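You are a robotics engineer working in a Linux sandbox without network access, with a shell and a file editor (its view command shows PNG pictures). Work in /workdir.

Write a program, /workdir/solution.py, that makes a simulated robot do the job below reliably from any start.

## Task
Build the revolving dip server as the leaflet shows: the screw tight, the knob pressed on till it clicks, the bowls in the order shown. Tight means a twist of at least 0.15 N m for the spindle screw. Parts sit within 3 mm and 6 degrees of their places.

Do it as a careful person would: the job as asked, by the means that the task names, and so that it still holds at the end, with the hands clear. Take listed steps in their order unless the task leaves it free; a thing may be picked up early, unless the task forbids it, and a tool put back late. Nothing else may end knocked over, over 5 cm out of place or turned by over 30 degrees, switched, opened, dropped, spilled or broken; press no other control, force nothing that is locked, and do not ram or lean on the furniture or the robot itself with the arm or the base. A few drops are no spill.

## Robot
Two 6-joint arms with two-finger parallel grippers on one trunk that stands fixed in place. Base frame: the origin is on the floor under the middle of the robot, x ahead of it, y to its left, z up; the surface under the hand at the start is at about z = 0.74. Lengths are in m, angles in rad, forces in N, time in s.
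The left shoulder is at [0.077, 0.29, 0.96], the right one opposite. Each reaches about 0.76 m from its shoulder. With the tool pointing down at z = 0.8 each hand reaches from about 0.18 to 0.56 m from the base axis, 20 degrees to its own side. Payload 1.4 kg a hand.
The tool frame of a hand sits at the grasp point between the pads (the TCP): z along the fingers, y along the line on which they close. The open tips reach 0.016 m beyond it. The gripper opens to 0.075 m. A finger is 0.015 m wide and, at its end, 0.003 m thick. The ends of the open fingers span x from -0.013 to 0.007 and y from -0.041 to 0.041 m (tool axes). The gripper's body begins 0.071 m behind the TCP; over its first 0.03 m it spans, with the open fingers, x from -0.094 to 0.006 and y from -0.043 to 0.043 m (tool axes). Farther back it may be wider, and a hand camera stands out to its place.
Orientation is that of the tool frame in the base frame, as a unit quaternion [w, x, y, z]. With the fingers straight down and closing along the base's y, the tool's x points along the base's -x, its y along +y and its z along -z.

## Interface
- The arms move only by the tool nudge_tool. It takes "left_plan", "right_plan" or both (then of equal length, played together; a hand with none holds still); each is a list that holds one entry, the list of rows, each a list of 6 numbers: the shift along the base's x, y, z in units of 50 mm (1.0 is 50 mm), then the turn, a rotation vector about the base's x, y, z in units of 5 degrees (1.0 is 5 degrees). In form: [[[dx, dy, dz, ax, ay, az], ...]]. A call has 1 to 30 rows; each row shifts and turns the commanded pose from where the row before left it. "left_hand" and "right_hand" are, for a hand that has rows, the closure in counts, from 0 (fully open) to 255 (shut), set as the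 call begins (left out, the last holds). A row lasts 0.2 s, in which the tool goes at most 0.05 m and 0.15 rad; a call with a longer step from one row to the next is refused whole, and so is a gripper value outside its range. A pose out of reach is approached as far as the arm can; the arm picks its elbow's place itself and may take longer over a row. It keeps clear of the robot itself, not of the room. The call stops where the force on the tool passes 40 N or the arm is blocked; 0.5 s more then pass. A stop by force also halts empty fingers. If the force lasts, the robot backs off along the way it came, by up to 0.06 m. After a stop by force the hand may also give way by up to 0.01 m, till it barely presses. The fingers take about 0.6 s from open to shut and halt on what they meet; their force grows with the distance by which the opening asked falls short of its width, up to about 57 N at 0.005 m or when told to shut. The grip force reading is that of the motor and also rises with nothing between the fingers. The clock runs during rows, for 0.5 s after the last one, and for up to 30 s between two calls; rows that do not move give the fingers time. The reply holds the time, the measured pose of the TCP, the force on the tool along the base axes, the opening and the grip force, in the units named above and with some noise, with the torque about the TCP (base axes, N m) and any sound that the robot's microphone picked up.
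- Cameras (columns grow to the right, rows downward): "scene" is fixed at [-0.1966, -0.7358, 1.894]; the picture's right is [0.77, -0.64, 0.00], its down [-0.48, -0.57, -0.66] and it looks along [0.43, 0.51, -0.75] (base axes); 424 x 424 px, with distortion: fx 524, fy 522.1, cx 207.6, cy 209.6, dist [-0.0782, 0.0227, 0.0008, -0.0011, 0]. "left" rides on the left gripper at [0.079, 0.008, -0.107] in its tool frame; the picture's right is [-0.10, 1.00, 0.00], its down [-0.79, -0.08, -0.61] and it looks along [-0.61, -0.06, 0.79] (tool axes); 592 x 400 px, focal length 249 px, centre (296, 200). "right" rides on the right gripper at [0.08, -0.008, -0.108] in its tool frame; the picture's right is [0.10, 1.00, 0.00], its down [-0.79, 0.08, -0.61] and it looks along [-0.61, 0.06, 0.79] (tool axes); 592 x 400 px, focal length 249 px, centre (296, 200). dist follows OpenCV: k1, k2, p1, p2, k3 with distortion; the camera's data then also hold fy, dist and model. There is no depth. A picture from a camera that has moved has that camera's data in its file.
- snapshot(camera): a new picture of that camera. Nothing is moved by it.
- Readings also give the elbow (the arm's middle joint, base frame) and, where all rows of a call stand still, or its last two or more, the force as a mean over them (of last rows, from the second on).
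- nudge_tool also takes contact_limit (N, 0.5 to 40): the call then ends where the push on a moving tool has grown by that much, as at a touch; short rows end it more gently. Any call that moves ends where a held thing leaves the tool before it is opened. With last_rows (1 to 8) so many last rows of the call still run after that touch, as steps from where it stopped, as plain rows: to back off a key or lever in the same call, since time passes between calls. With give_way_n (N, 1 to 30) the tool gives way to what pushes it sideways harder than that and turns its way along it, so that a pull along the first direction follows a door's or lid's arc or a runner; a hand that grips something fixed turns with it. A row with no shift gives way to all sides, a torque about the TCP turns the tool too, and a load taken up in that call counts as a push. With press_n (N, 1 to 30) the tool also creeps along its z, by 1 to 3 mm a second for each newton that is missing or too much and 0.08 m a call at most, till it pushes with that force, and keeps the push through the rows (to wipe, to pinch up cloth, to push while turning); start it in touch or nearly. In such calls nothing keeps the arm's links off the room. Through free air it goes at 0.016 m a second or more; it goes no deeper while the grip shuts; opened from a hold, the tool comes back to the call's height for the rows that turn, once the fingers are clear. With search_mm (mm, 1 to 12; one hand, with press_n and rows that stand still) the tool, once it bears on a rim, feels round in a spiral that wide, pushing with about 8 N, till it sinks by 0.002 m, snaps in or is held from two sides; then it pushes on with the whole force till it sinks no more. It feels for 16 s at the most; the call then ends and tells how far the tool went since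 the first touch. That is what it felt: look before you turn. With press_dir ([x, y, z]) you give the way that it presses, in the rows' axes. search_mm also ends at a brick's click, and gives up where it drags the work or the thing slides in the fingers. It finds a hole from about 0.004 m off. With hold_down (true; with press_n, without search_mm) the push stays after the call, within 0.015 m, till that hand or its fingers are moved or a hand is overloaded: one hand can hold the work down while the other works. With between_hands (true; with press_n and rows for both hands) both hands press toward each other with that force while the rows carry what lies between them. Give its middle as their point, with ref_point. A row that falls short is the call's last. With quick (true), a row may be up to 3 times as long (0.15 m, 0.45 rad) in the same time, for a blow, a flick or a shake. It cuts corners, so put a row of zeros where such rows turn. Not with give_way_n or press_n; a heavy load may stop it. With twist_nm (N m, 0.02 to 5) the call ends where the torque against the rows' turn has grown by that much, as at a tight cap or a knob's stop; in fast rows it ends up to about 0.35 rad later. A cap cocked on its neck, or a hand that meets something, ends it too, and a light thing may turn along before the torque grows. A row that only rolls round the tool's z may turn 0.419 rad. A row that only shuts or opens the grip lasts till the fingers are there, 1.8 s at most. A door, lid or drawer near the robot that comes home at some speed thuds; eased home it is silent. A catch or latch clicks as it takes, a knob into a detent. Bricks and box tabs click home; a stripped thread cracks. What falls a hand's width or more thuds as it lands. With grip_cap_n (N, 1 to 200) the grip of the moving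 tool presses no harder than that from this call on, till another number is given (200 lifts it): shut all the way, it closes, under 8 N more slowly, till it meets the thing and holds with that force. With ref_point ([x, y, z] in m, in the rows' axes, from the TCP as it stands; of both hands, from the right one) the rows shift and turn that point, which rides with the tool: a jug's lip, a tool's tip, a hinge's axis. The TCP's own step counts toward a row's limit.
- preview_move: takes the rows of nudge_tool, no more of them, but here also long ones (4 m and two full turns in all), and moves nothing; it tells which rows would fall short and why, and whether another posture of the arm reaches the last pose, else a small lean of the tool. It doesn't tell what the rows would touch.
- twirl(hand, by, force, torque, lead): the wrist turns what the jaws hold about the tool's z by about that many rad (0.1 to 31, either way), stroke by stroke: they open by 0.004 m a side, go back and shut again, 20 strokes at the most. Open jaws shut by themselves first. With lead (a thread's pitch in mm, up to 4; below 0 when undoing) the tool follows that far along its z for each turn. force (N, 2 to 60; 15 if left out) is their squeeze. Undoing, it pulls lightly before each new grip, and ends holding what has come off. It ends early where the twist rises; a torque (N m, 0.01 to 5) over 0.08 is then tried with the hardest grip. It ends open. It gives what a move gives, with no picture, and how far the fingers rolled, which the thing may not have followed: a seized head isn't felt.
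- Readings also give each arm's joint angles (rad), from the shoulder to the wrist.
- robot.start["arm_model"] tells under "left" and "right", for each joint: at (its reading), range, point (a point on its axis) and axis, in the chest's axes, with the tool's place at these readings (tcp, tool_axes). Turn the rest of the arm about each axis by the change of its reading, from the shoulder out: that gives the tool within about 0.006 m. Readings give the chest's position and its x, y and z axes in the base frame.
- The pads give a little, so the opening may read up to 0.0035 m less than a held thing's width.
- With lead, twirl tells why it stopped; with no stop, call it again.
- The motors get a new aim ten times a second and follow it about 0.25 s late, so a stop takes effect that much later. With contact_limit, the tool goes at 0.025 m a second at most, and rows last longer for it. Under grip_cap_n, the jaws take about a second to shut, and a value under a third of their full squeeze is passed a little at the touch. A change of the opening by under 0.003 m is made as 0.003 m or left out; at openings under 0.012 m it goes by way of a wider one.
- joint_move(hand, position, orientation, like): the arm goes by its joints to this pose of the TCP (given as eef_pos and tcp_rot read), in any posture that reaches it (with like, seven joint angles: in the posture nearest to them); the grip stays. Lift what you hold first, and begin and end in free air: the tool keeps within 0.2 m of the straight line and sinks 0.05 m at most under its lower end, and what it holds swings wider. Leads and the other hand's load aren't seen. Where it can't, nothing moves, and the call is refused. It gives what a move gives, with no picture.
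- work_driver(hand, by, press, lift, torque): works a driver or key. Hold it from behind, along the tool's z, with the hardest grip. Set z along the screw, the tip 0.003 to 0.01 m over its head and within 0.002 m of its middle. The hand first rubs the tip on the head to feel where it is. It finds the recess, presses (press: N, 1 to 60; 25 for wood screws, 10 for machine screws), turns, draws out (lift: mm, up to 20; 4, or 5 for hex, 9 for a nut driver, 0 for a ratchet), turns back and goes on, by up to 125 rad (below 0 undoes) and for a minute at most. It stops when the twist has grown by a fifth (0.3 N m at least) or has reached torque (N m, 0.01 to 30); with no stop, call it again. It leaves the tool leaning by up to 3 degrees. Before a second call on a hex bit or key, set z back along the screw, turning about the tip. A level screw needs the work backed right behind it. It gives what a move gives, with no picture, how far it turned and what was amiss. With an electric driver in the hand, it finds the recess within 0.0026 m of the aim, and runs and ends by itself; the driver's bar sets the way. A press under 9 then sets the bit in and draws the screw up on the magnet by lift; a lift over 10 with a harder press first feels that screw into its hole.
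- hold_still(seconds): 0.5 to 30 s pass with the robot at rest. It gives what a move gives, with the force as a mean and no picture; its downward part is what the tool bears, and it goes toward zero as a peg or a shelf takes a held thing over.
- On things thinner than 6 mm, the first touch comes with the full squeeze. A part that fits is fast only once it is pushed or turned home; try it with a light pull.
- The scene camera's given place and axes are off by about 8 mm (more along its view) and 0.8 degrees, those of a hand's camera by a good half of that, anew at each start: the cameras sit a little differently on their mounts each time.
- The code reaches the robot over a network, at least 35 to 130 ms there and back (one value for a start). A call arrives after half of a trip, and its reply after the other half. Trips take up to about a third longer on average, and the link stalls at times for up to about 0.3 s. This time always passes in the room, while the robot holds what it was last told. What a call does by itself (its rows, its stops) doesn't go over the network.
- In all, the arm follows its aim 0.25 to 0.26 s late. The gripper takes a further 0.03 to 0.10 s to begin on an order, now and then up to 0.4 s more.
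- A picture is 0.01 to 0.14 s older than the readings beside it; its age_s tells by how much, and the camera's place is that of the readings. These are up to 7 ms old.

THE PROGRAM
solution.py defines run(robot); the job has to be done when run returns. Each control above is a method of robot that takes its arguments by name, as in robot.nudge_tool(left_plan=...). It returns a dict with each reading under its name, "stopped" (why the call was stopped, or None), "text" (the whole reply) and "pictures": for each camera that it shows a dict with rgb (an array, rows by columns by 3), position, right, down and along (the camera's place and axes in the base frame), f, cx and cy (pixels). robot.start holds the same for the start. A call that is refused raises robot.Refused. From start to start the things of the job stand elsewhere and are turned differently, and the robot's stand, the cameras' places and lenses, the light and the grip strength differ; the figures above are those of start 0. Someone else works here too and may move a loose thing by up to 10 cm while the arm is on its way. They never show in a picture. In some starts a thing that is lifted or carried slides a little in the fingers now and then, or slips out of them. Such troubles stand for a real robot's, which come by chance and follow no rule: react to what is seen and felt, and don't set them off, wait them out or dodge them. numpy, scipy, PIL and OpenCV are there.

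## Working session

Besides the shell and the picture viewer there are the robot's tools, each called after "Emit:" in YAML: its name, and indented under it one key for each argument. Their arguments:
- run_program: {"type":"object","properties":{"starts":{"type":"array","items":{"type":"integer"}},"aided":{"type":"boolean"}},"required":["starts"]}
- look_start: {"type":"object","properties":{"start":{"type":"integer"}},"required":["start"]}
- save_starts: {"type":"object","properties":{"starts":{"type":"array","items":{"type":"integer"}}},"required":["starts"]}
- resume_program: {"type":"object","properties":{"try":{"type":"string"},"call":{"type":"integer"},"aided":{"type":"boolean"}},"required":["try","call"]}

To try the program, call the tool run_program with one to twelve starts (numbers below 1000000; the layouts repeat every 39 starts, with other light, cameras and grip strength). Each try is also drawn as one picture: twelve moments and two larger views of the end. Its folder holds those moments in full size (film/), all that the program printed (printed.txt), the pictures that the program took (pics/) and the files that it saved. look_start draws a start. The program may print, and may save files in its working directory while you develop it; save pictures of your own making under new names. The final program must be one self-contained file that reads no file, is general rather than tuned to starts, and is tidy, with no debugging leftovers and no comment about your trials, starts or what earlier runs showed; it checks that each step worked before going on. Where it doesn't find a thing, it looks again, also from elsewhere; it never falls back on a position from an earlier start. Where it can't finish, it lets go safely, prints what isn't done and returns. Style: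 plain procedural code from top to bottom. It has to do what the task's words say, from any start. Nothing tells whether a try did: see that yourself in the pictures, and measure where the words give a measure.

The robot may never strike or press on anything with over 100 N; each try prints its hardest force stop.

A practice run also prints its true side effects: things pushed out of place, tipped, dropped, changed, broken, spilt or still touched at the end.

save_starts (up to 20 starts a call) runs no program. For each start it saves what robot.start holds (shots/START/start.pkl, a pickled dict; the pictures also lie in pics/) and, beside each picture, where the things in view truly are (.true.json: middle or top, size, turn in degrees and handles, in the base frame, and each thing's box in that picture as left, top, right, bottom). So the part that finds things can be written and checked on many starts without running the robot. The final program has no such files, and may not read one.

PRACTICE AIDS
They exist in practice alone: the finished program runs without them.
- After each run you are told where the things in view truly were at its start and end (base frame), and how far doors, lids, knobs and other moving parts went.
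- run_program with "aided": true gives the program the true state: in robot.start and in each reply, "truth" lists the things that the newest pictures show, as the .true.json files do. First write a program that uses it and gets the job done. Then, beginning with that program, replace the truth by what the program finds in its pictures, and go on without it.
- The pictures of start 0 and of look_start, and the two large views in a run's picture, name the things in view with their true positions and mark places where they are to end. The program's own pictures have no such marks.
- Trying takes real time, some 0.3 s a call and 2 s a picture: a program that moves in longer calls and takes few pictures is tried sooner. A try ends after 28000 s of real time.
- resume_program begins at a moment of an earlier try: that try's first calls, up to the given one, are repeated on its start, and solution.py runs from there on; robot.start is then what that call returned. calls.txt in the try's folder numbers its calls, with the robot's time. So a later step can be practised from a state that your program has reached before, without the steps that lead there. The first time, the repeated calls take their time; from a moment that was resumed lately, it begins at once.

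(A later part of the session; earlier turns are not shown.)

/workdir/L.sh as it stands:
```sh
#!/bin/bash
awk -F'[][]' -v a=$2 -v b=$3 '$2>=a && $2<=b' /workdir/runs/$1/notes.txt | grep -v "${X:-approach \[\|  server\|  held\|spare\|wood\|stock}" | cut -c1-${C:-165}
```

```bash
cd /workdir && X='approach \[' ./L.sh 039_start76 954 1005; cat vw.py
```

```text
[954]    held 0.66 81 [ 0.8 -0.8 -0.4] [-0.004  0.01  -0.   ]
[954]    lifted bowl err [-14.4  -2.8   2.3] tilt 2 3 z [0.76, 0.792]
[959]    held 0.69 87 [ 0.1  0.1 -0.3] [-0.007  0.002 -0.   ]
[959]    server 0.71 213 [-1.1  0.7 -1.7] [ 0.002  0.006 -0.001]
[962]    held 0.66 80 [-0.4 -0.1  0.3] [0.001 0.003 0.   ]
[962]    server 0.54 106 [-2.   0.2 -0.9] [0.018 0.006 0.003]
[962]    hover bowl err [-16.2   1.4  -2.1] tilt 1 0 z [0.792, 0.823] believed [ 0.5 -1.2  9.5] true [-1.7  0.1 11.7]
[964]    lowered right [327.5  57.8 807.6] F [0.0, 0.5, 1.7] w 0.0510 gf 17.3000
[966]    held 0.62 51 [ 0.1 -0.9  0. ] [-0.005 -0.004  0.   ]
[966]    server 0.61 101 [-4.8 -2.4 -0. ] [0.006 0.016 0.005]
[966]    lowered bowl err [-15.3   0.9  -2.1] tilt 1 1 z [0.781, 0.812] believed [ 5.9  1.5 -2.8] true [-2.   0.9 -0.8]
[973]    held 0.66 81 [ 0.3  1.6 -0.2] [ 0.021 -0.008  0.001]
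[973]    server 0.71 157 [ 6.1  1.9 -1.9] [0.003 0.007 0.026]
[973]    hover bowl err [-15.6   2.   -1.7] tilt 3 1 z [0.794, 0.828] believed [-6.6 -0.1 14.1] true [-8.1  0.1 15.8]
[978]    held 0.64 78 [ 0.2 -0.2 -0.1] [-0.001 -0.003  0.001]
[978]    server 0.60 127 [-2.5 -0.8 -1. ] [0.004 0.014 0.003]
[978]    hover bowl err [-16.    1.9  -1.7] tilt 2 1 z [0.794, 0.826] believed [ 2.1 -1.4 11.6] true [-1.5 -1.9 13.3]
[982]    held 0.67 83 [-0.4  0.3  0.1] [0.001 0.002 0.   ]
[982]    server 0.53 109 [-2.1 -0.5 -0.1] [0.008 0.016 0.002]
[982]    hover bowl err [-16.    2.6  -1.5] tilt 2 1 z [0.794, 0.826] believed [ 0.2 -0.8 10.7] true [-5.6 -2.6 12.2]
[987]    held 0.68 84 [ 0.1  0.  -0.1] [0.001 0.001 0.001]
[987]    server 0.56 116 [ 2.5  1.  -1. ] [ 0.007  0.012 -0.002]
[987]    hover bowl err [-16.3   1.7  -1.9] tilt 1 1 z [0.794, 0.826] believed [-4.6 -5.  11.6] true [-7.6 -4.8 13.5]
[989]    lowered right [322.5  55.2 812.2] F [0.8, -0.1, 3.3] w 0.0507 gf 17.3000
[991]    held 0.66 56 [ 0.3 -0.8  0.5] [-0.029  0.014 -0.001]
[991]    server 0.53 92 [-5.  -2.8  0.7] [ 0.01   0.02  -0.031]
[991]    lowered bowl err [-15.4   1.8  -2.2] tilt 0 1 z [0.787, 0.817] believed [2.5 0.4 0.9] true [-6.3 -2.3  3.1]
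[996]    server 0.55 178 [ 6.6  1.9 -0.8] [ 0.007  0.001 -0.007]
[996]    sits 0.37 49 0.97 [-0.7  1.6 -0.4] [-0.022  0.079  0.012]
[996]    released bowl err [-18.4  -0.2  -0.2] tilt 13 1 z [0.777, 0.823]
[999]    server 0.76 300 [ 2.6 -3.5 -0.6] [-0.004  0.005 -0.014]
[999]    sits 0.57 91 0.68 [-2.5 -0.  -4. ] [-0.077  0.058  0.004]
[999]    server 0.67 331 [ 0.1 -0.1 -0.6] [-0.004  0.002  0.001]
[1002]    server 0.76 331 [-0.7  1.7 -0.9] [0.004 0.004 0.003]
[1002]    sits 0.33 31 0.82 [-1.9 -2.1  3.4] [-0.021  0.041  0.001]
[1005]    server 0.76 309 [-1.1 -0.1 -1. ] [0.006 0.005 0.008]
[1005]    sits 0.80 45 1.00 [-1.7 -1.2  0.9] [ 0.01  -0.019  0.003]
[1005] ===== 18 bowl t=1470 mem 369 cpu 90
[1005] move bowl right 4.6 [ 0.549 -0.232  0.748] [15. 30. 60. 30.  0.] None
from off import *
D=load(sys.argv[1]); ims=[]; s=float(os.environ.get('S',3)); B=[int(x) for x in os.environ.get('B','216,70,376,220').split(',')]
for n in sys.argv[2:]:
    v=getview(D,int(n),D['by'][max(k for k in D['by'] if k<=int(n))]['model']); items=[]
    if W.arm[v.hand].held: fit_held(v); p=in_hand(v.hand,v.grip); items.append((KINDS[p.kind].shape,(p.p,p.R)))
    if not os.environ.get('NOS'):
        f=fit_server(v)
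        if f: items.append((server_shape(),(f.p,f.R)))
    ims.append(draw(v,[] if os.environ.get('RAW') else items,s,B))
mont(ims,'v/a.png',int(os.environ.get('C',4)),1.0,sys.argv[2:]); flush()
```

```bash
cd /workdir && X='zzz' ./L.sh 039_start1043 1053 1088; X='approach \[' ./L.sh 039_start1043 1155 1189
```

```text
[1053]    held 0.67 83 [0.7 0.4 0.2] [-0.003 -0.004 -0.   ]
[1053]    lifted bowl err [ 0.1  2.5 -0.8] tilt 1 2 z [0.771, 0.803]
[1055]    approach [ 1.7 -1.7  0.7]
[1057]    held 0.72 88 [-0.2 -0.6  0.1] [-0.001  0.    -0.001]
[1057]    server 0.58 144 [ 0.  -0.2  0.1] [ 0.005  0.001 -0.003]
[1058]    approach [ 0.5 -1.4  3.5]
[1059]    approach [-0.2 -0.8 -0.8]
[1061]    held 0.65 75 [-3.3 -2.3  0.9] [-0.006  0.006  0.   ]
[1061]    server 0.55 115 [-1.2 -1.1  1.1] [-0.016  0.013  0.006]
[1061]    hover bowl err [-7.3  1.2  1.7] tilt 1 1 z [0.789, 0.82] believed [-3.6 -4.   9.7] true [-1.6 -2.8  8. ]
[1062]    approach [ 0.6  0.3 -0.4]
[1064]    held 0.64 79 [ 2.4  2.3 -0.8] [0.009 0.001 0.001]
[1064]    server 0.50 101 [0.9 0.6 0.9] [-0.004  0.002  0.054]
[1064]    hover bowl err [-4.4  3.2  0.7] tilt 1 0 z [0.79, 0.822] believed [4.8 0.2 9.7] true [ 4.7 -0.   8.9]
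[1065]    approach [ 0.5 -0.4  0.8]
[1067]    held 0.66 81 [ 0.9  0.1 -0.3] [-0.002 -0.004  0.001]
[1067]    server 0.54 125 [0.4 0.  0.5] [-0.003  0.002 -0.006]
[1067]    hover bowl err [-3.8  3.6  0.5] tilt 1 1 z [0.793, 0.825] believed [-0.4 -0.4 12.8] true [-0.7 -0.9 12.3]
[1069]    lowered right [449.  121.6 816.2] F [-0.4, -0.2, 3.3] w 0.0517 gf 17.1000
[1071]    held 0.76 65 [-0.   0.7 -0.4] [-0.02   0.049 -0.   ]
[1071]    server 0.57 110 [ 0.4 -0.1  0.3] [-0.005 -0.007 -0.006]
[1071]    lowered bowl err [-2.2  4.4 -0.9] tilt 2 2 z [0.786, 0.818] believed [2.2 3.6 4.5] true [0.8 2.1 5.3]
[1075]    approach [-2.4  0.6 -1.5]
[1076]    approach [-1.5 -0.3 -2.3]
[1077]    approach [ 1.3 -0.6  3.4]
[1079]    held 0.73 90 [-2.2 -1.1  0.7] [0.001 0.012 0.   ]
[1079]    server 0.56 130 [-0.7 -0.3  0.9] [-0.003  0.     0.008]
[1079]    hover bowl err [-3.4  3.9  0.7] tilt 1 1 z [0.797, 0.828] believed [-1.7 -1.5 15.6] true [-2.7 -2.8 14.9]
[1081]    lowered right [448.  117.9 814.5] F [-2.0, -3.3, 2.7] w 0.0513 gf 17.0000
[1083]    held 0.49 42 [ 0.7  0.  -1.8] [-0.009  0.057  0.001]
[1083]    server 0.61 118 [1.4 0.9 0.3] [-0.005 -0.012 -0.022]
[1083]    lowered bowl err [-0.9  5.3 -2.2] tilt 6 3 z [0.782, 0.82] believed [-0.3 -0.4  1.9] true [-2.3 -2.1  4.2]
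[1088]    server 0.50 121 [ 0.7 -0.3 -0.1] [ 0.002 -0.005 -0.03 ]
[1088]    sits 0.30 34 0.90 [-1.4  0.7  0.2] [ 0.021  0.051 -0.002]
[1088]    released bowl err [-2.9  4.3 -1.2] tilt 12 3 z [0.778, 0.822]
[1155]   spare bowl 0.23 [0.543 0.074 0.739] False
[1155] wood walnut [ 0.0954  0.2257 -0.9739] [0.4531 0.1204 0.7864]
[1155] stock [('bowl', ([0.453, 0.12 , 0.786]), '')]
[1155] ===== 20 listed t=1726 mem 377 cpu 170
[1155] move bowl left 0.1 [0.453 0.12  0.786] [-30.   5. -30.   5.   0.] None
[1160]    refind 0.49 62 [ 2.5  1.  -1.2] [ 0. 22.]
[1160]    refind bowl err [-3.2  3.4  0.2] tilt 12 0 z [0.778, 0.822]
[1164]    shut left [456.6 121.6 815.5] F [0.4, 0.1, -0.1] w 0.0530 gf 17.1000
[1164]    grasp [ 0.9 -0.5 -2.1]
[1168]    held 0.43 57 [-0.7 -1.8 -0.9] [-0.008  0.047  0.002]
[1168]    lifted bowl err [-3.6  5.3  1.1] tilt 14 2 z [0.796, 0.842]
[1172]    held 0.42 55 [-0.1 -1.9 -0.9] [-0.002  0.027  0.001]
[1172]    server 0.65 231 [ 1.1  0.9 -1.2] [ 0.001 -0.002  0.01 ]
[1177]    held 0.38 51 [-0.4 -1.7 -1.5] [-0.009  0.034  0.   ]
[1177]    server 0.61 198 [-0.1  0.5 -1.3] [ 0.007 -0.    -0.002]
[1177]    hover bowl err [-3.4  4.8  0.5] tilt 12 0 z [0.784, 0.828] believed [-2.4  1.  10.8] true [-1.9 -0.6 10.3]
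[1180]    held 0.35 47 [-0.6 -2.1 -1. ] [-0.007  0.043  0.   ]
[1180]    server 0.59 195 [ 0.2 -0.3 -1.5] [ 0.007 -0.001  0.   ]
[1180]    hover bowl err [-3.6  5.1  0.3] tilt 12 0 z [0.785, 0.829] believed [-0.8  1.5 11.8] true [ 0.2 -0.7 11.5]
[1182]    lowered left [458.9 120.8 814.1] F [0.2, -0.6, 1.7] w 0.0530 gf 17.5000
[1184]    held 0.41 49 [-0.3 -2.2 -1.3] [-0.015  0.044  0.   ]
[1184]    server 0.61 190 [ 1.3 -1.1 -1.7] [-0.003 -0.002 -0.004]
[1184]    lowered bowl err [-3.4  4.5 -0.4] tilt 11 0 z [0.778, 0.82] believed [-1.   1.8  4. ] true [ 1.  -0.9  4.3]
[1189]    server 0.63 216 [-0.4 -0.  -0.2] [-0.003 -0.005  0.002]
[1189]    sits 0.77 125 0.91 [-1.7 -1.   2.6] [-0.058  0.098 -0.009]
[1189]    released bowl err [-3.4  4.5 -0.4] tilt 10 0 z [0.779, 0.819]
```

```bash
cd /workdir && S=2 B=120,20,472,280 C=2 python3 vw.py 039_start76 959 962 966 982 && cp v/a.png v/b.png && S=2 B=120,20,472,280 C=2 python3 vw.py 039_start1043 1057 1061 1064 1079
```

```text
[0]    held 0.69 87 [ 0.1  0.1 -0.3] [-0.007  0.002 -0.   ]
[0]    server 0.71 213 [-1.1  0.7 -1.7] [ 0.002  0.006 -0.001]
[0]    held 0.66 80 [-0.4 -0.1  0.3] [0.001 0.003 0.   ]
[0]    server 0.54 106 [-2.   0.2 -0.9] [0.018 0.006 0.003]
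[0]    held 0.62 77 [ 2.8  4.  -1.5] [ 0.008 -0.01   0.002]
[0]    server 0.62 103 [-4.8 -2.4 -0. ] [0.006 0.016 0.005]
[0]    held 0.67 83 [-0.4  0.3  0.1] [0.001 0.002 0.   ]
[0]    server 0.53 109 [-2.1 -0.5 -0.1] [0.008 0.016 0.002]
[0]    held 0.72 88 [-0.2 -0.6  0.1] [-0.001  0.    -0.001]
[0]    server 0.58 144 [ 0.  -0.2  0.1] [ 0.005  0.001 -0.003]
[0]    held 0.65 75 [-3.3 -2.3  0.9] [-0.006  0.006  0.   ]
[0]    server 0.55 115 [-1.2 -1.1  1.1] [-0.016  0.013  0.006]
[0]    held 0.64 79 [ 2.4  2.3 -0.8] [0.009 0.001 0.001]
[0]    server 0.50 101 [0.9 0.6 0.9] [-0.004  0.002  0.054]
[0]    held 0.73 90 [-2.2 -1.1  0.7] [0.001 0.012 0.   ]
[0]    server 0.56 130 [-0.7 -0.3  0.9] [-0.003  0.     0.008]
```

View /workdir/v/b.png

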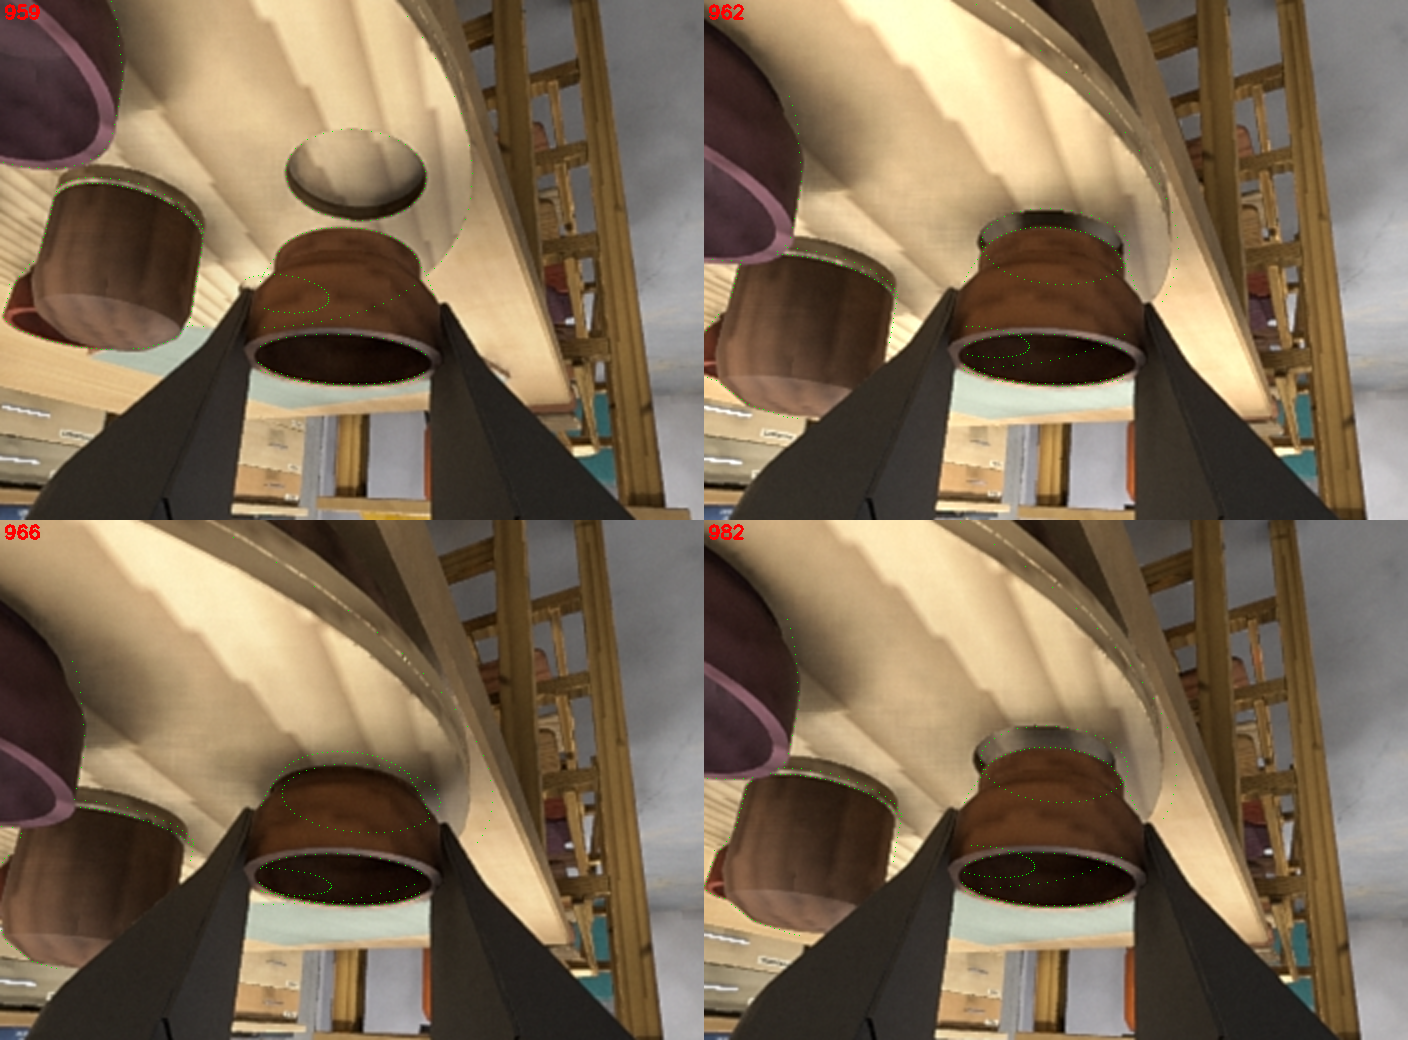

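View /workdir/v/a.png

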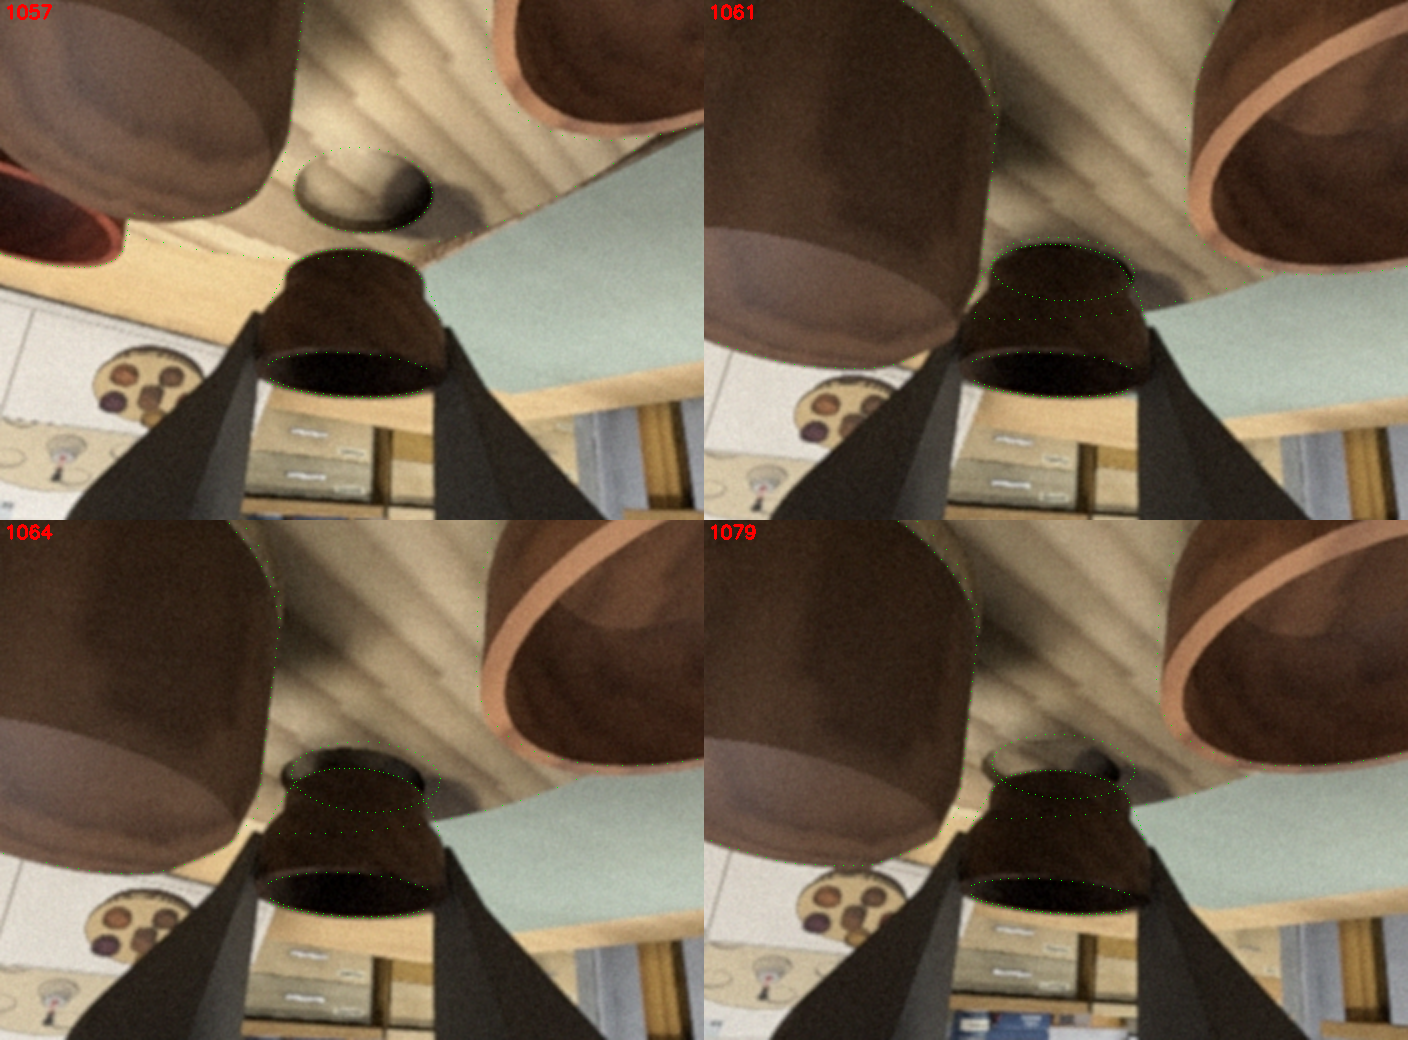

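```bash
cd /workdir && X='approach \[\|spare\|wood' ./L.sh 039_start1041 268 505 | grep -v "  held\|shut\|grasp \[" | cut -c1-175 | awk 'NR<=140' | grep -v "server 0.[789]" | head -100; df -h /workdir | tail -1; du -sh runs
```

```text
[269]    lowered left [426.2  24.5 778.6] F [0.4, -0.7, 3.4] w 0.0209 gf 21.2000
[271]    server 0.68 68 [-0.3 -0.5  0. ] [-0.004 -0.003  0.002]
[271]    lowered glide err [-4.1 -3.9  1. ] tilt 0 0 z [0.754, 0.775] believed [-0.4  0.5  1.7] true [0.6 0.5 0.6]
[276]    sits 0.95 37 0.62 [-0.3 -0.1  1.4] [-0.007  0.002 -0.   ]
[276]    released glide err [-3.4 -4.3  1.3] tilt 0 0 z [0.754, 0.775]
[276] ===== 6 glide t=377 mem 375 cpu 77
[281]    refind 0.88 70 [-1.  -2.3 -0.5] [ 90. -90.]
[281]    ball 0.75 0.112
[281] move glide left 41.1 [0.607 0.221 0.751] [-73.  40.  15.  40.  20.] [0.431 0.387 0.76 ]
[286]    refind 0.75 66 [-0.6  1.5 -0.9] [90. 87.]
[286]    refind glide err [-2.5 -0.9 -1.4] tilt 90 90 z [0.736, 0.765]
[296]    lifted glide err [-3.9  1.2  0.5] tilt 91 88 z [0.758, 0.787]
[307]    refind 0.69 54 [ 6.   1.2 -0. ] [90. 17.]
[307]    ball 0.73 0.037
[307] move glide left 21.2 [0.417 0.382 0.76 ] [ 17. -10.  45.  50.   0.] [0.423 0.385 0.749]
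[312]    refind 0.76 52 [-1.6 -0.4  0.4] [90. 16.]
[312]    refind glide err [-3.5 -3.9  0.3] tilt 90 90 z [0.745, 0.774]
[321]    lifted glide err [-3.8 -4.2  2.5] tilt 91 92 z [0.767, 0.797]
[328] move glide left 0.5 [0.422 0.385 0.749] [ 15.   5. -30.   5.   0.] None
[333]    refind 0.89 82 [3.2 2.7 0.6] [   0. -151.]
[333]    refind glide err [-3.  -3.7  1.1] tilt 0 0 z [0.749, 0.77]
[341]    lifted glide err [-1.9 -3.9  0. ] tilt 2 2 z [0.771, 0.792]
[348]    hover glide err [-2.7 -4.1  0.7] tilt 1 0 z [0.767, 0.788] believed [-1.2  0.4 13.8] true [-1.5  1.4 13.1]
[350]    lowered left [454.4  87.9 778.4] F [0.2, -0.9, 3.4] w 0.0209 gf 21.8000
[352]    server 0.69 85 [-0.1 -0.4  0.4] [-0.011  0.005 -0.001]
[352]    lowered glide err [-3.8 -3.8 -0.1] tilt 0 1 z [0.754, 0.775] believed [-0.1  0.2  1. ] true [0.5 0.4 1.1]
[357]    server 0.65 91 [0.1 0.3 1.5] [-0.001  0.005  0.002]
[357]    sits 0.92 36 0.74 [-0.2 -0.1  1.4] [-0.009 -0.009 -0.001]
[357]    released glide err [-3.6 -3.9  0.6] tilt 0 1 z [0.754, 0.775]
[357] ===== 7 bush t=497 mem 375 cpu 93
[357] move bush left 2.2 [ 0.319 -0.091  0.749] [-60.  10. -30.  10.   0.] None
[362]    refind 0.93 76 [0.9 1.5 0.3] [  0. 119.]
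[362]    refind bush err [-3.4 -4.1  0.1] tilt 0 0 z [0.749, 0.795]
[370]    lifted bush err [-3.4 -3.   1.8] tilt 3 1 z [0.77, 0.817]
[378]    hover bush err [-3.5 -3.3  1.3] tilt 1 1 z [0.809, 0.856] believed [-0.7 -0.2 48.5] true [ 0.1 -0.2 47.2]
[383]    lowered left [385.4  79.3 802.1] F [-1.5, 0.3, 3.6] w 0.0214 gf 27.6000
[385]    lowered bush err [-2.5 -3.5  0.4] tilt 1 0 z [0.761, 0.808] believed [-0.2 -0.1 -0.4] true [-0.2 -0.1 -0.7]
[390]    sits 0.91 74 0.96 [-0.1 -0.1 -0.9] [-0.001 -0.016 -0.001]
[390]    released bush err [-3.  -4.2  1. ] tilt 0 0 z [0.761, 0.808]
[393]    sits 1.00 34 0.80 [0.1 0.2 1.2] [-0.005 -0.006  0.   ]
[393]    sits 1.00 41 1.00 [-0.2  0.   0.2] [-0.    -0.003  0.001]
[393]    sits 1.00 36 1.00 [-0.  -0.   0.6] [-0.003 -0.002 -0.   ]
[393]    sits 0.97 31 0.52 [ 0.  -0.2  0.3] [-0.003 -0.004  0.001]
[393]    sits 1.00 24 0.53 [ 0.1 -0.2  0.8] [ 0.001 -0.002 -0.   ]
[393]    sits 0.94 15 0.51 [ 0.2 -0.2  0.6] [ 0.    -0.001 -0.   ]
[393]    sits 0.61 38 0.33 [-0.3 -0.1 -0.9] [-0.004 -0.01   0.001]
[393] ===== 8 top t=538 mem 375 cpu 95
[393] move top left 4.6 [0.575 0.504 0.747] [ 15.  30. -30.  30.   0.] None
[402]    refind top err [-1.6 -4.5 -1.4] tilt 0 0 z [0.749, 0.78]
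[412]    lifted top err [-1.7 -3.1  2. ] tilt 2 6 z [0.774, 0.816]
[419]    hover top err [-2.7 -3.8  4.2] tilt 3 0 z [0.802, 0.85] believed [-0.6 -0.8 38.1] true [-0.4 -0.4 33.9]
[422]    lowered left [383.3  81.1 831.5] F [-1.6, -0.3, 5.3] w 0.0353 gf 59.0000
[424]    lowered top err [-2.5 -4.3  3.3] tilt 3 0 z [0.781, 0.831] believed [-0.4 -0.5 17.2] true [-0.4  0.6 13.9]
[432]    server 0.27 95 [-3.5 -9.5  0.1] [-0.009 -0.009  0.156]
[432]    released top err [-1.  -4.7  3. ] tilt 3 1 z [0.779, 0.825]
[435]    server 0.62 237 [-1.6  0.3  9.5] [0.013 0.04  0.048]
[438]    server 0.53 181 [ 2.8 -1.4  7.6] [-0.017  0.035 -0.004]
[441]    server 0.36 143 [-11.3  -8.5   1.3] [-0.003  0.     0.098]
[441] EMPTY [('top', ([0.   , 0.   , 0.035]))]
[441] SEARCH top
[444]    server 0.18 50 [ 9.3 -0.2  2.5] [-0.014 -0.012  0.024]
[444]    server 0.25 59 [ 26.  -78.7  -3.8] [0.001 0.007 0.068]
[447]    server 0.23 70 [-5.  -7.9 -0.2] [ 0.004 -0.022  0.033]
[447]    server 0.22 58 [  68.5 -104.6   -3.8] [ 0.014  0.002 -0.368]
[450]    server 0.18 55 [ 1.6 -2.1 -3.5] [0.012 0.009 0.014]
[450]    server 0.27 65 [ 43.9 -99.6   1.4] [-0.007 -0.008 -0.056]
[453]    server 0.21 53 [ 1.4 -0.2 -1.3] [ 0.005 -0.008  0.027]
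[453]    server 0.14 36 [53.8 72.   1.2] [-0.004 -0.008 -0.228]
/dev/vda        252G  6.9G   75G   9% /
5.2G	runs
```

```bash
cd /workdir && for f in runs/02[5-9]*/notes.txt runs/03*/notes.txt; do grep -E "(lifted|hover|lowered|released) top|move top" $f | awk -v f=$(basename $(dirname $f)) '/move top/{m=$0; sub(/.*\] \[/,"[",m); mv=m} /lifted top/{match($0,/tilt [0-9]+ [0-9]+/); li=substr($0,RSTART+5,RLENGTH-5)} /hover top/{match($0,/tilt [0-9]+ [0-9]+/); ho=substr($0,RSTART+5,RLENGTH-5)} /lowered top/{l=$0; sub(/.*tilt/,"tilt",l)} /released top/{r=$0; sub(/.*tilt/,"tilt",r); print f, mv,"lift",li,"| hov",ho,"|", l, "| rel", r}'; done | sed 's/  */ /g; s/None//' | cut -c1-200
```

```text
025_start1 [ 15. 0. -45. 0. 0.]  lift 2 2 | hov 0 0 | tilt 0 0 z [0.775, 0.807] believed [-0.5 -0.5 -0.4] true [-0.3 -1. -0.6] | rel tilt 0 0 z [0.775, 0.806]
025_start11 [ 15. 5. -30. 5. 0.]  lift 2 2 | hov 0 0 | tilt 0 0 z [0.775, 0.807] believed [ 0.3 -0.6 -0.6] true [-0.2 -0.3 -0.7] | rel tilt 0 0 z [0.775, 0.806]
025_start26 [ 15. 10. -30. 10. 0.]  lift 3 3 | hov 1 0 | tilt 0 0 z [0.774, 0.808] believed [ 1.1 -0.8 -0.2] true [ 0.8 -0.5 -0.6] | rel tilt 0 0 z [0.775, 0.806]
025_start36 [ 15. 35. -30. 35. 0.]  lift 1 4 | hov 2 0 | tilt 1 1 z [0.774, 0.808] believed [0.2 0.2 0.7] true [ 0.1 0.7 -0.7] | rel tilt 0 1 z [0.775, 0.806]
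025_start7 [ 15. 25. -30. 25. 0.]  lift 2 5 | hov 3 1 | tilt 1 1 z [0.774, 0.808] believed [ 0. -0.6 0.6] true [-0.2 -0.3 -1.6] | rel tilt 0 1 z [0.775, 0.806]
026_start15 [ 30. 40. -30. 40. 0.]  lift 2 7 | hov 4 0 | tilt 0 0 z [0.775, 0.807] believed [ 0.6 -0.2 0.5] true [ 0.9 -0.5 -2. ] | rel tilt 0 0 z [0.775, 0.806]
026_start19 [ -0. 25. -45. 25. 0.]  lift 2 2 | hov 0 0 | tilt 0 0 z [0.775, 0.807] believed [ 0.8 -0.7 -0.7] true [ 0.6 0. -1. ] | rel tilt 0 0 z [0.775, 0.806]
026_start23 [ -0. 25. -30. 25. 0.]  lift 4 4 | hov 0 0 | tilt 0 0 z [0.775, 0.807] believed [ 0.8 -0.5 0.3] true [ 0.8 -0.1 -0.6] | rel tilt 0 0 z [0.775, 0.806]
026_start38 [ 15. 25. -30. 25. 0.]  lift 3 4 | hov 1 1 | tilt 0 0 z [0.775, 0.807] believed [ 0.6 -0.6 -0.3] true [-0.3 -1.2 -1.1] | rel tilt 0 0 z [0.775, 0.806]
026_start9 [ 15. 30. -30. 30. 0.]  lift 4 4 | hov 1 1 | tilt 0 0 z [0.775, 0.806] believed [ 0.9 -0.9 -0.2] true [ 0.7 -1. -0.8] | rel tilt 0 0 z [0.775, 0.806]
027_start78 [ 15. 0. -45. 0. 0.]  lift 2 2 | hov 0 0 | tilt 0 0 z [0.775, 0.806] believed [ 0.2 0.1 -0.4] true [-0.2 -0.1 -0.5] | rel tilt 0 0 z [0.775, 0.806]
027_start80 [ -0. 20. -30. 20. 0.]  lift 3 3 | hov 1 0 | tilt 2 2 z [0.775, 0.814] believed [ 0.6 -0.6 3.5] true [ 1.2 -0.2 3.1] | rel tilt 2 2 z [0.772, 0.816]
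027_start82 [ 30. 20. -30. 20. 0.]  lift 3 3 | hov 0 0 | tilt 0 0 z [0.775, 0.807] believed [ 1. -0.3 0.1] true [-0.2 -0.1 -1.2] | rel tilt 0 0 z [0.775, 0.806]
027_start83 [ 15. 5. -30. 5. 0.]  lift 3 3 | hov 0 0 | tilt 0 0 z [0.775, 0.807] believed [-0.8 -0.2 0.1] true [-1.2 -0.2 -0. ] | rel tilt 0 0 z [0.775, 0.806]
027_start84 [ 30. 10. -30. 10. 0.]  lift 3 3 | hov 0 0 | tilt 0 0 z [0.775, 0.807] believed [ 0.5 -0.3 -0.5] true [ 0.7 -1.1 -0.6] | rel tilt 0 0 z [0.775, 0.806]
029_start47 [ 15. 5. -30. 5. 0.]  lift 3 3 | hov 0 0 | tilt 0 0 z [0.775, 0.807] believed [-0.6 -0.1 -0.2] true [-1.1 0. -0.5] | rel tilt 0 0 z [0.775, 0.806]
029_start49 [ 15. 20. -30. 20. 0.]  lift 3 3 | hov 0 0 | tilt 0 0 z [0.775, 0.806] believed [0.2 0.1 0. ] true [-0.2 -0.1 -0. ] | rel tilt 0 0 z [0.775, 0.806]
029_start51 [ 15. 5. -30. 5. 0.]  lift 2 2 | hov 0 0 | tilt 0 0 z [0.775, 0.807] believed [ 0.3 -0. -0.7] true [ 0.6 0.9 -1.1] | rel tilt 0 0 z [0.775, 0.806]
029_start55 [ 15. 15. -30. 15. 0.]  lift 3 3 | hov 0 0 | tilt 0 0 z [0.775, 0.806] believed [-0.5 0.3 -0.1] true [-0.3 0. -0.7] | rel tilt 0 0 z [0.775, 0.806]
029_start57 [ 15. 25. -30. 25. 0.]  lift 2 2 | hov 0 0 | tilt 0 0 z [0.775, 0.807] believed [ 1. -0.7 0. ] true [ 0.8 -0.1 -0.5] | rel tilt 0 0 z [0.775, 0.806]
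029_start59 [ -0. 20. -30. 20. 0.]  lift 3 3 | hov 0 0 | tilt 0 0 z [0.775, 0.807] believed [-0.2 0.2 0.1] true [-0.2 1.2 -0.3] | rel tilt 0 0 z [0.775, 0.806]
030_start53 [ 30. 20. -30. 20. 0.]  lift 2 2 | hov 0 0 | tilt 0 0 z [0.775, 0.807] believed [ 0.7 -0.2 -0.4] true [ 0.6 -1.1 -0.8] | rel tilt 0 0 z [0.775, 0.806]
030_start64 [ -0. 20. -45. 20. 0.]  lift 3 3 | hov 0 0 | tilt 0 0 z [0.775, 0.807] believed [0.6 0.4 0.1] true [ 0.7 -0. -0.6] | rel tilt 0 0 z [0.775, 0.806]
030_start67 [ -0. 25. -30. 25. 0.]  lift 3 3 | hov 1 0 | tilt 0 0 z [0.774, 0.807] believed [ 0.3 -0.6 0. ] true [-0.2 0. -0.9] | rel tilt 0 0 z [0.775, 0.806]
030_start68 [ 15. 30. -30. 30. 0.]  lift 3 3 | hov 0 0 | tilt 0 0 z [0.775, 0.807] believed [ 0.5 -0.6 0.2] true [-0.1 -0.2 -1. ] | rel tilt 0 0 z [0.775, 0.806]
030_start70 [ 15. 10. -30. 10. 0.]  lift 4 4 | hov 1 1 | tilt 0 0 z [0.774, 0.808] believed [-0.2 -0.4 0.4] true [-0.2 0. -0.4] | rel tilt 0 0 z [0.775, 0.806]
030_start72 [ 15. 10. -30. 10. 0.]  lift 3 3 | hov 0 0 | tilt 0 0 z [0.775, 0.807] believed [-0. 0.3 -0.6] true [-0.2 0.9 -0.5] | rel tilt 0 0 z [0.775, 0.806]
030_start73 [ -0. 25. -45. 25. 0.]  lift 5 4 | hov 0 0 | tilt 0 0 z [0.775, 0.807] believed [ 0.7 -0.2 -0.2] true [ 1. 0.9 -1.3] | rel tilt 0 0 z [0.775, 0.806]
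034_start1000 [ -0. 20. -45. 20. 0.]  lift 3 3 | hov 0 0 | tilt 0 0 z [0.774, 0.808] believed [ 0.5 -0.2 0.3] true [ 0.7 0.8 -0.9] | rel tilt 0 0 z [0.775, 0.806]
034_start1001 [ 15. 10. -30. 10. 0.]  lift 4 4 | hov 0 0 | tilt 0 0 z [0.774, 0.808] believed [ 1. -0. -0.7] true [-0.1 -0.3 -1.5] | rel tilt 0 0 z [0.775, 0.806]
034_start1010 [ -0. 25. -45. 25. 0.]  lift 3 3 | hov 1 0 | tilt 0 0 z [0.775, 0.807] believed [ 0.2 0. -0.3] true [-0. 0.9 -2.2] | rel tilt 0 0 z [0.775, 0.806]
034_start1024 [ 15. 25. -30. 25. 0.]  lift 3 3 | hov 0 0 | tilt 0 0 z [0.775, 0.807] believed [ 0.6 -0.1 -0.4] true [ 0.9 -0.5 0.1] | rel tilt 0 0 z [0.775, 0.806]
034_start1027 [ -0. 5. -45. 5. 0.]  lift 2 2 | hov 0 0 | tilt 0 0 z [0.775, 0.807] believed [-0.1 0. -0.4] true [-0.3 0. -0.3] | rel tilt 0 0 z [0.775, 0.806]
034_start1034 [ -0. 20. -30. 20. 0.]  lift 4 4 | hov 0 0 | tilt 0 0 z [0.775, 0.807] believed [ 0.4 -1.2 0.1] true [-0.3 -1.2 -0.5] | rel tilt 0 0 z [0.775, 0.806]
034_start25 [ -0. 20. -45. 20. 0.]  lift 3 2 | hov 0 0 | tilt 0 0 z [0.775, 0.807] believed [0.8 0.5 0.2] true [ 0.9 0.1 -0.3] | rel tilt 0 0 z [0.775, 0.806]
039_start1041 [ 15. 30. -30. 30. 0.]  lift 2 6 | hov 3 0 | tilt 3 0 z [0.781, 0.831] believed [-0.4 -0.5 17.2] true [-0.4 0.6 13.9] | rel tilt 3 1 z [0.779, 0.825]
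039_start1043 [ 15. 30. -30. 30. 0.]  lift 2 6 | hov 3 0 | tilt 0 0 z [0.775, 0.807] believed [ 1.2 -0.4 -0.1] true [ 0.7 -0.2 -0.3] | rel tilt 0 0 z [0.775, 0.806]
039_start1048 [ -0. 25. -45. 25. 0.]  lift 2 2 | hov 0 0 | tilt 0 0 z [0.776, 0.809] believed [ 0.8 -0. 1. ] true [-0.1 -0.1 -0.4] | rel tilt 0 0 z [0.775, 0.806]
039_start1052 [ 15. 25. -30. 25. 0.]  lift 2 2 | hov 1 1 | tilt 0 0 z [0.774, 0.807] believed [1. 0.1 0.1] true [-0.2 -0.1 -1.2] | rel tilt 0 0 z [0.775, 0.806]
039_start1055 [ -0. 20. -30. 20. 0.]  lift 3 3 | hov 1 1 | tilt 1 1 z [0.774, 0.809] believed [ 0.3 -0.7 0.3] true [-0.2 -0.7 -1.3] | rel tilt 0 1 z [0.775, 0.806]
039_start1058 [ 30. 10. -30. 10. 0.]  lift 3 3 | hov 1 1 | tilt 0 0 z [0.774, 0.808] believed [-0.1 -0.6 -0.1] true [-1.4 -1.1 -0.6] | rel tilt 0 0 z [0.775, 0.806]
039_start76 [ -0. 20. -30. 20. 0.]  lift 3 6 | hov 2 0 | tilt 2 0 z [0.772, 0.814] believed [ 0.8 -0.1 2.5] true [-0.2 0. 2.3] | rel tilt 0 0 z [0.775, 0.806]
```

```bash
cd /workdir && X='zzzz' ./L.sh 039_start1041 393 441; S=1.5 B=0,0,592,300 C=2 NOS=1 python3 vw.py 039_start1041 412 419 424 432 435 438
```

```text
[393]    server 0.88 192 [-1.3 -0.1  0.7] [-0.002  0.01  -0.004]
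[393]    sits 1.00 34 0.80 [0.1 0.2 1.2] [-0.005 -0.006  0.   ]
[393]    server 0.87 187 [0.  0.1 0.9] [ 0.     0.012 -0.001]
[393]    sits 1.00 41 1.00 [-0.2  0.   0.2] [-0.    -0.003  0.001]
[393]    server 0.86 185 [-0.   0.   0.9] [0.    0.01  0.001]
[393]    sits 1.00 36 1.00 [-0.  -0.   0.6] [-0.003 -0.002 -0.   ]
[393]    server 0.85 184 [-0.   0.   0.9] [0.001 0.01  0.   ]
[393]    sits 0.97 31 0.52 [ 0.  -0.2  0.3] [-0.003 -0.004  0.001]
[393]    server 0.86 192 [-0.   0.   0.8] [ 0.002  0.011 -0.   ]
[393]    sits 1.00 24 0.53 [ 0.1 -0.2  0.8] [ 0.001 -0.002 -0.   ]
[393]    server 0.85 195 [ 0.  -0.   0.8] [-0.001  0.011  0.   ]
[393]    sits 0.94 15 0.51 [ 0.2 -0.2  0.6] [ 0.    -0.001 -0.   ]
[393]    server 0.90 203 [ 0.  -0.   0.8] [-0.001  0.008 -0.   ]
[393]    sits 0.61 38 0.33 [-0.3 -0.1 -0.9] [-0.004 -0.01   0.001]
[393] ===== 8 top t=538 mem 375 cpu 95
[393] move top left 4.6 [0.575 0.504 0.747] [ 15.  30. -30.  30.   0.] None
[395]    approach [ 0.5 -0.3  2.7]
[397]    server 0.77 133 [1.1 0.3 0.9] [-0.011  0.009 -0.004]
[400]    approach [-0.3  0.4  0.5]
[402]    refind top err [-1.6 -4.5 -1.4] tilt 0 0 z [0.749, 0.78]
[403]    approach [ 0.8 -0.3  0.7]
[406]    shut left [569.6 505.9 785.8] F [0.9, 0.2, 4.1] w 0.0355 gf 59.2000
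[406]    grasp [ 1.1 -0.6 -0.1]
[409]    approach [ -9.2   0.1 -15.8]
[410]    approach [-2.9  0.3 -1.9]
[412]    held 0.35 126 [-1.2 -0.4 -1.2] [ 0.007 -0.011  0.011]
[412]    lifted top err [-1.7 -3.1  2. ] tilt 2 6 z [0.774, 0.816]
[415]    approach [-3.9  0.7 -0.4]
[416]    approach [-0.9 -1.2  1.4]
[417]    approach [ 0.7 -1.1 -0.4]
[419]    held 0.35 126 [ 0.1  0.4 -1.4] [-0.008 -0.003  0.026]
[419]    hover top err [-2.7 -3.8  4.2] tilt 3 0 z [0.802, 0.85] believed [-0.6 -0.8 38.1] true [-0.4 -0.4 33.9]
[422]    lowered left [383.3  81.1 831.5] F [-1.6, -0.3, 5.3] w 0.0353 gf 59.0000
[424]    held 0.29 108 [ 0.3  0.3 -1.4] [-0.006  0.003  0.02 ]
[424]    lowered top err [-2.5 -4.3  3.3] tilt 3 0 z [0.781, 0.831] believed [-0.4 -0.5 17.2] true [-0.4  0.6 13.9]
[432]    server 0.27 95 [-3.5 -9.5  0.1] [-0.009 -0.009  0.156]
[432]    released top err [-1.  -4.7  3. ] tilt 3 1 z [0.779, 0.825]
[435]    server 0.62 237 [-1.6  0.3  9.5] [0.013 0.04  0.048]
[435]    server 0.84 321 [-1.4  0.  11.6] [ 0.01   0.057 -0.001]
[438]    server 0.53 181 [ 2.8 -1.4  7.6] [-0.017  0.035 -0.004]
[441]    server 0.36 143 [-11.3  -8.5   1.3] [-0.003  0.     0.098]
[441] EMPTY [('top', ([0.   , 0.   , 0.035]))]
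[441] SEARCH top
[0]    held 0.35 126 [-1.2 -0.4 -1.2] [ 0.007 -0.011  0.011]
[0]    held 0.35 126 [ 0.1  0.4 -1.4] [-0.008 -0.003  0.026]
[0]    held 0.29 108 [ 0.3  0.3 -1.4] [-0.006  0.003  0.02 ]
```

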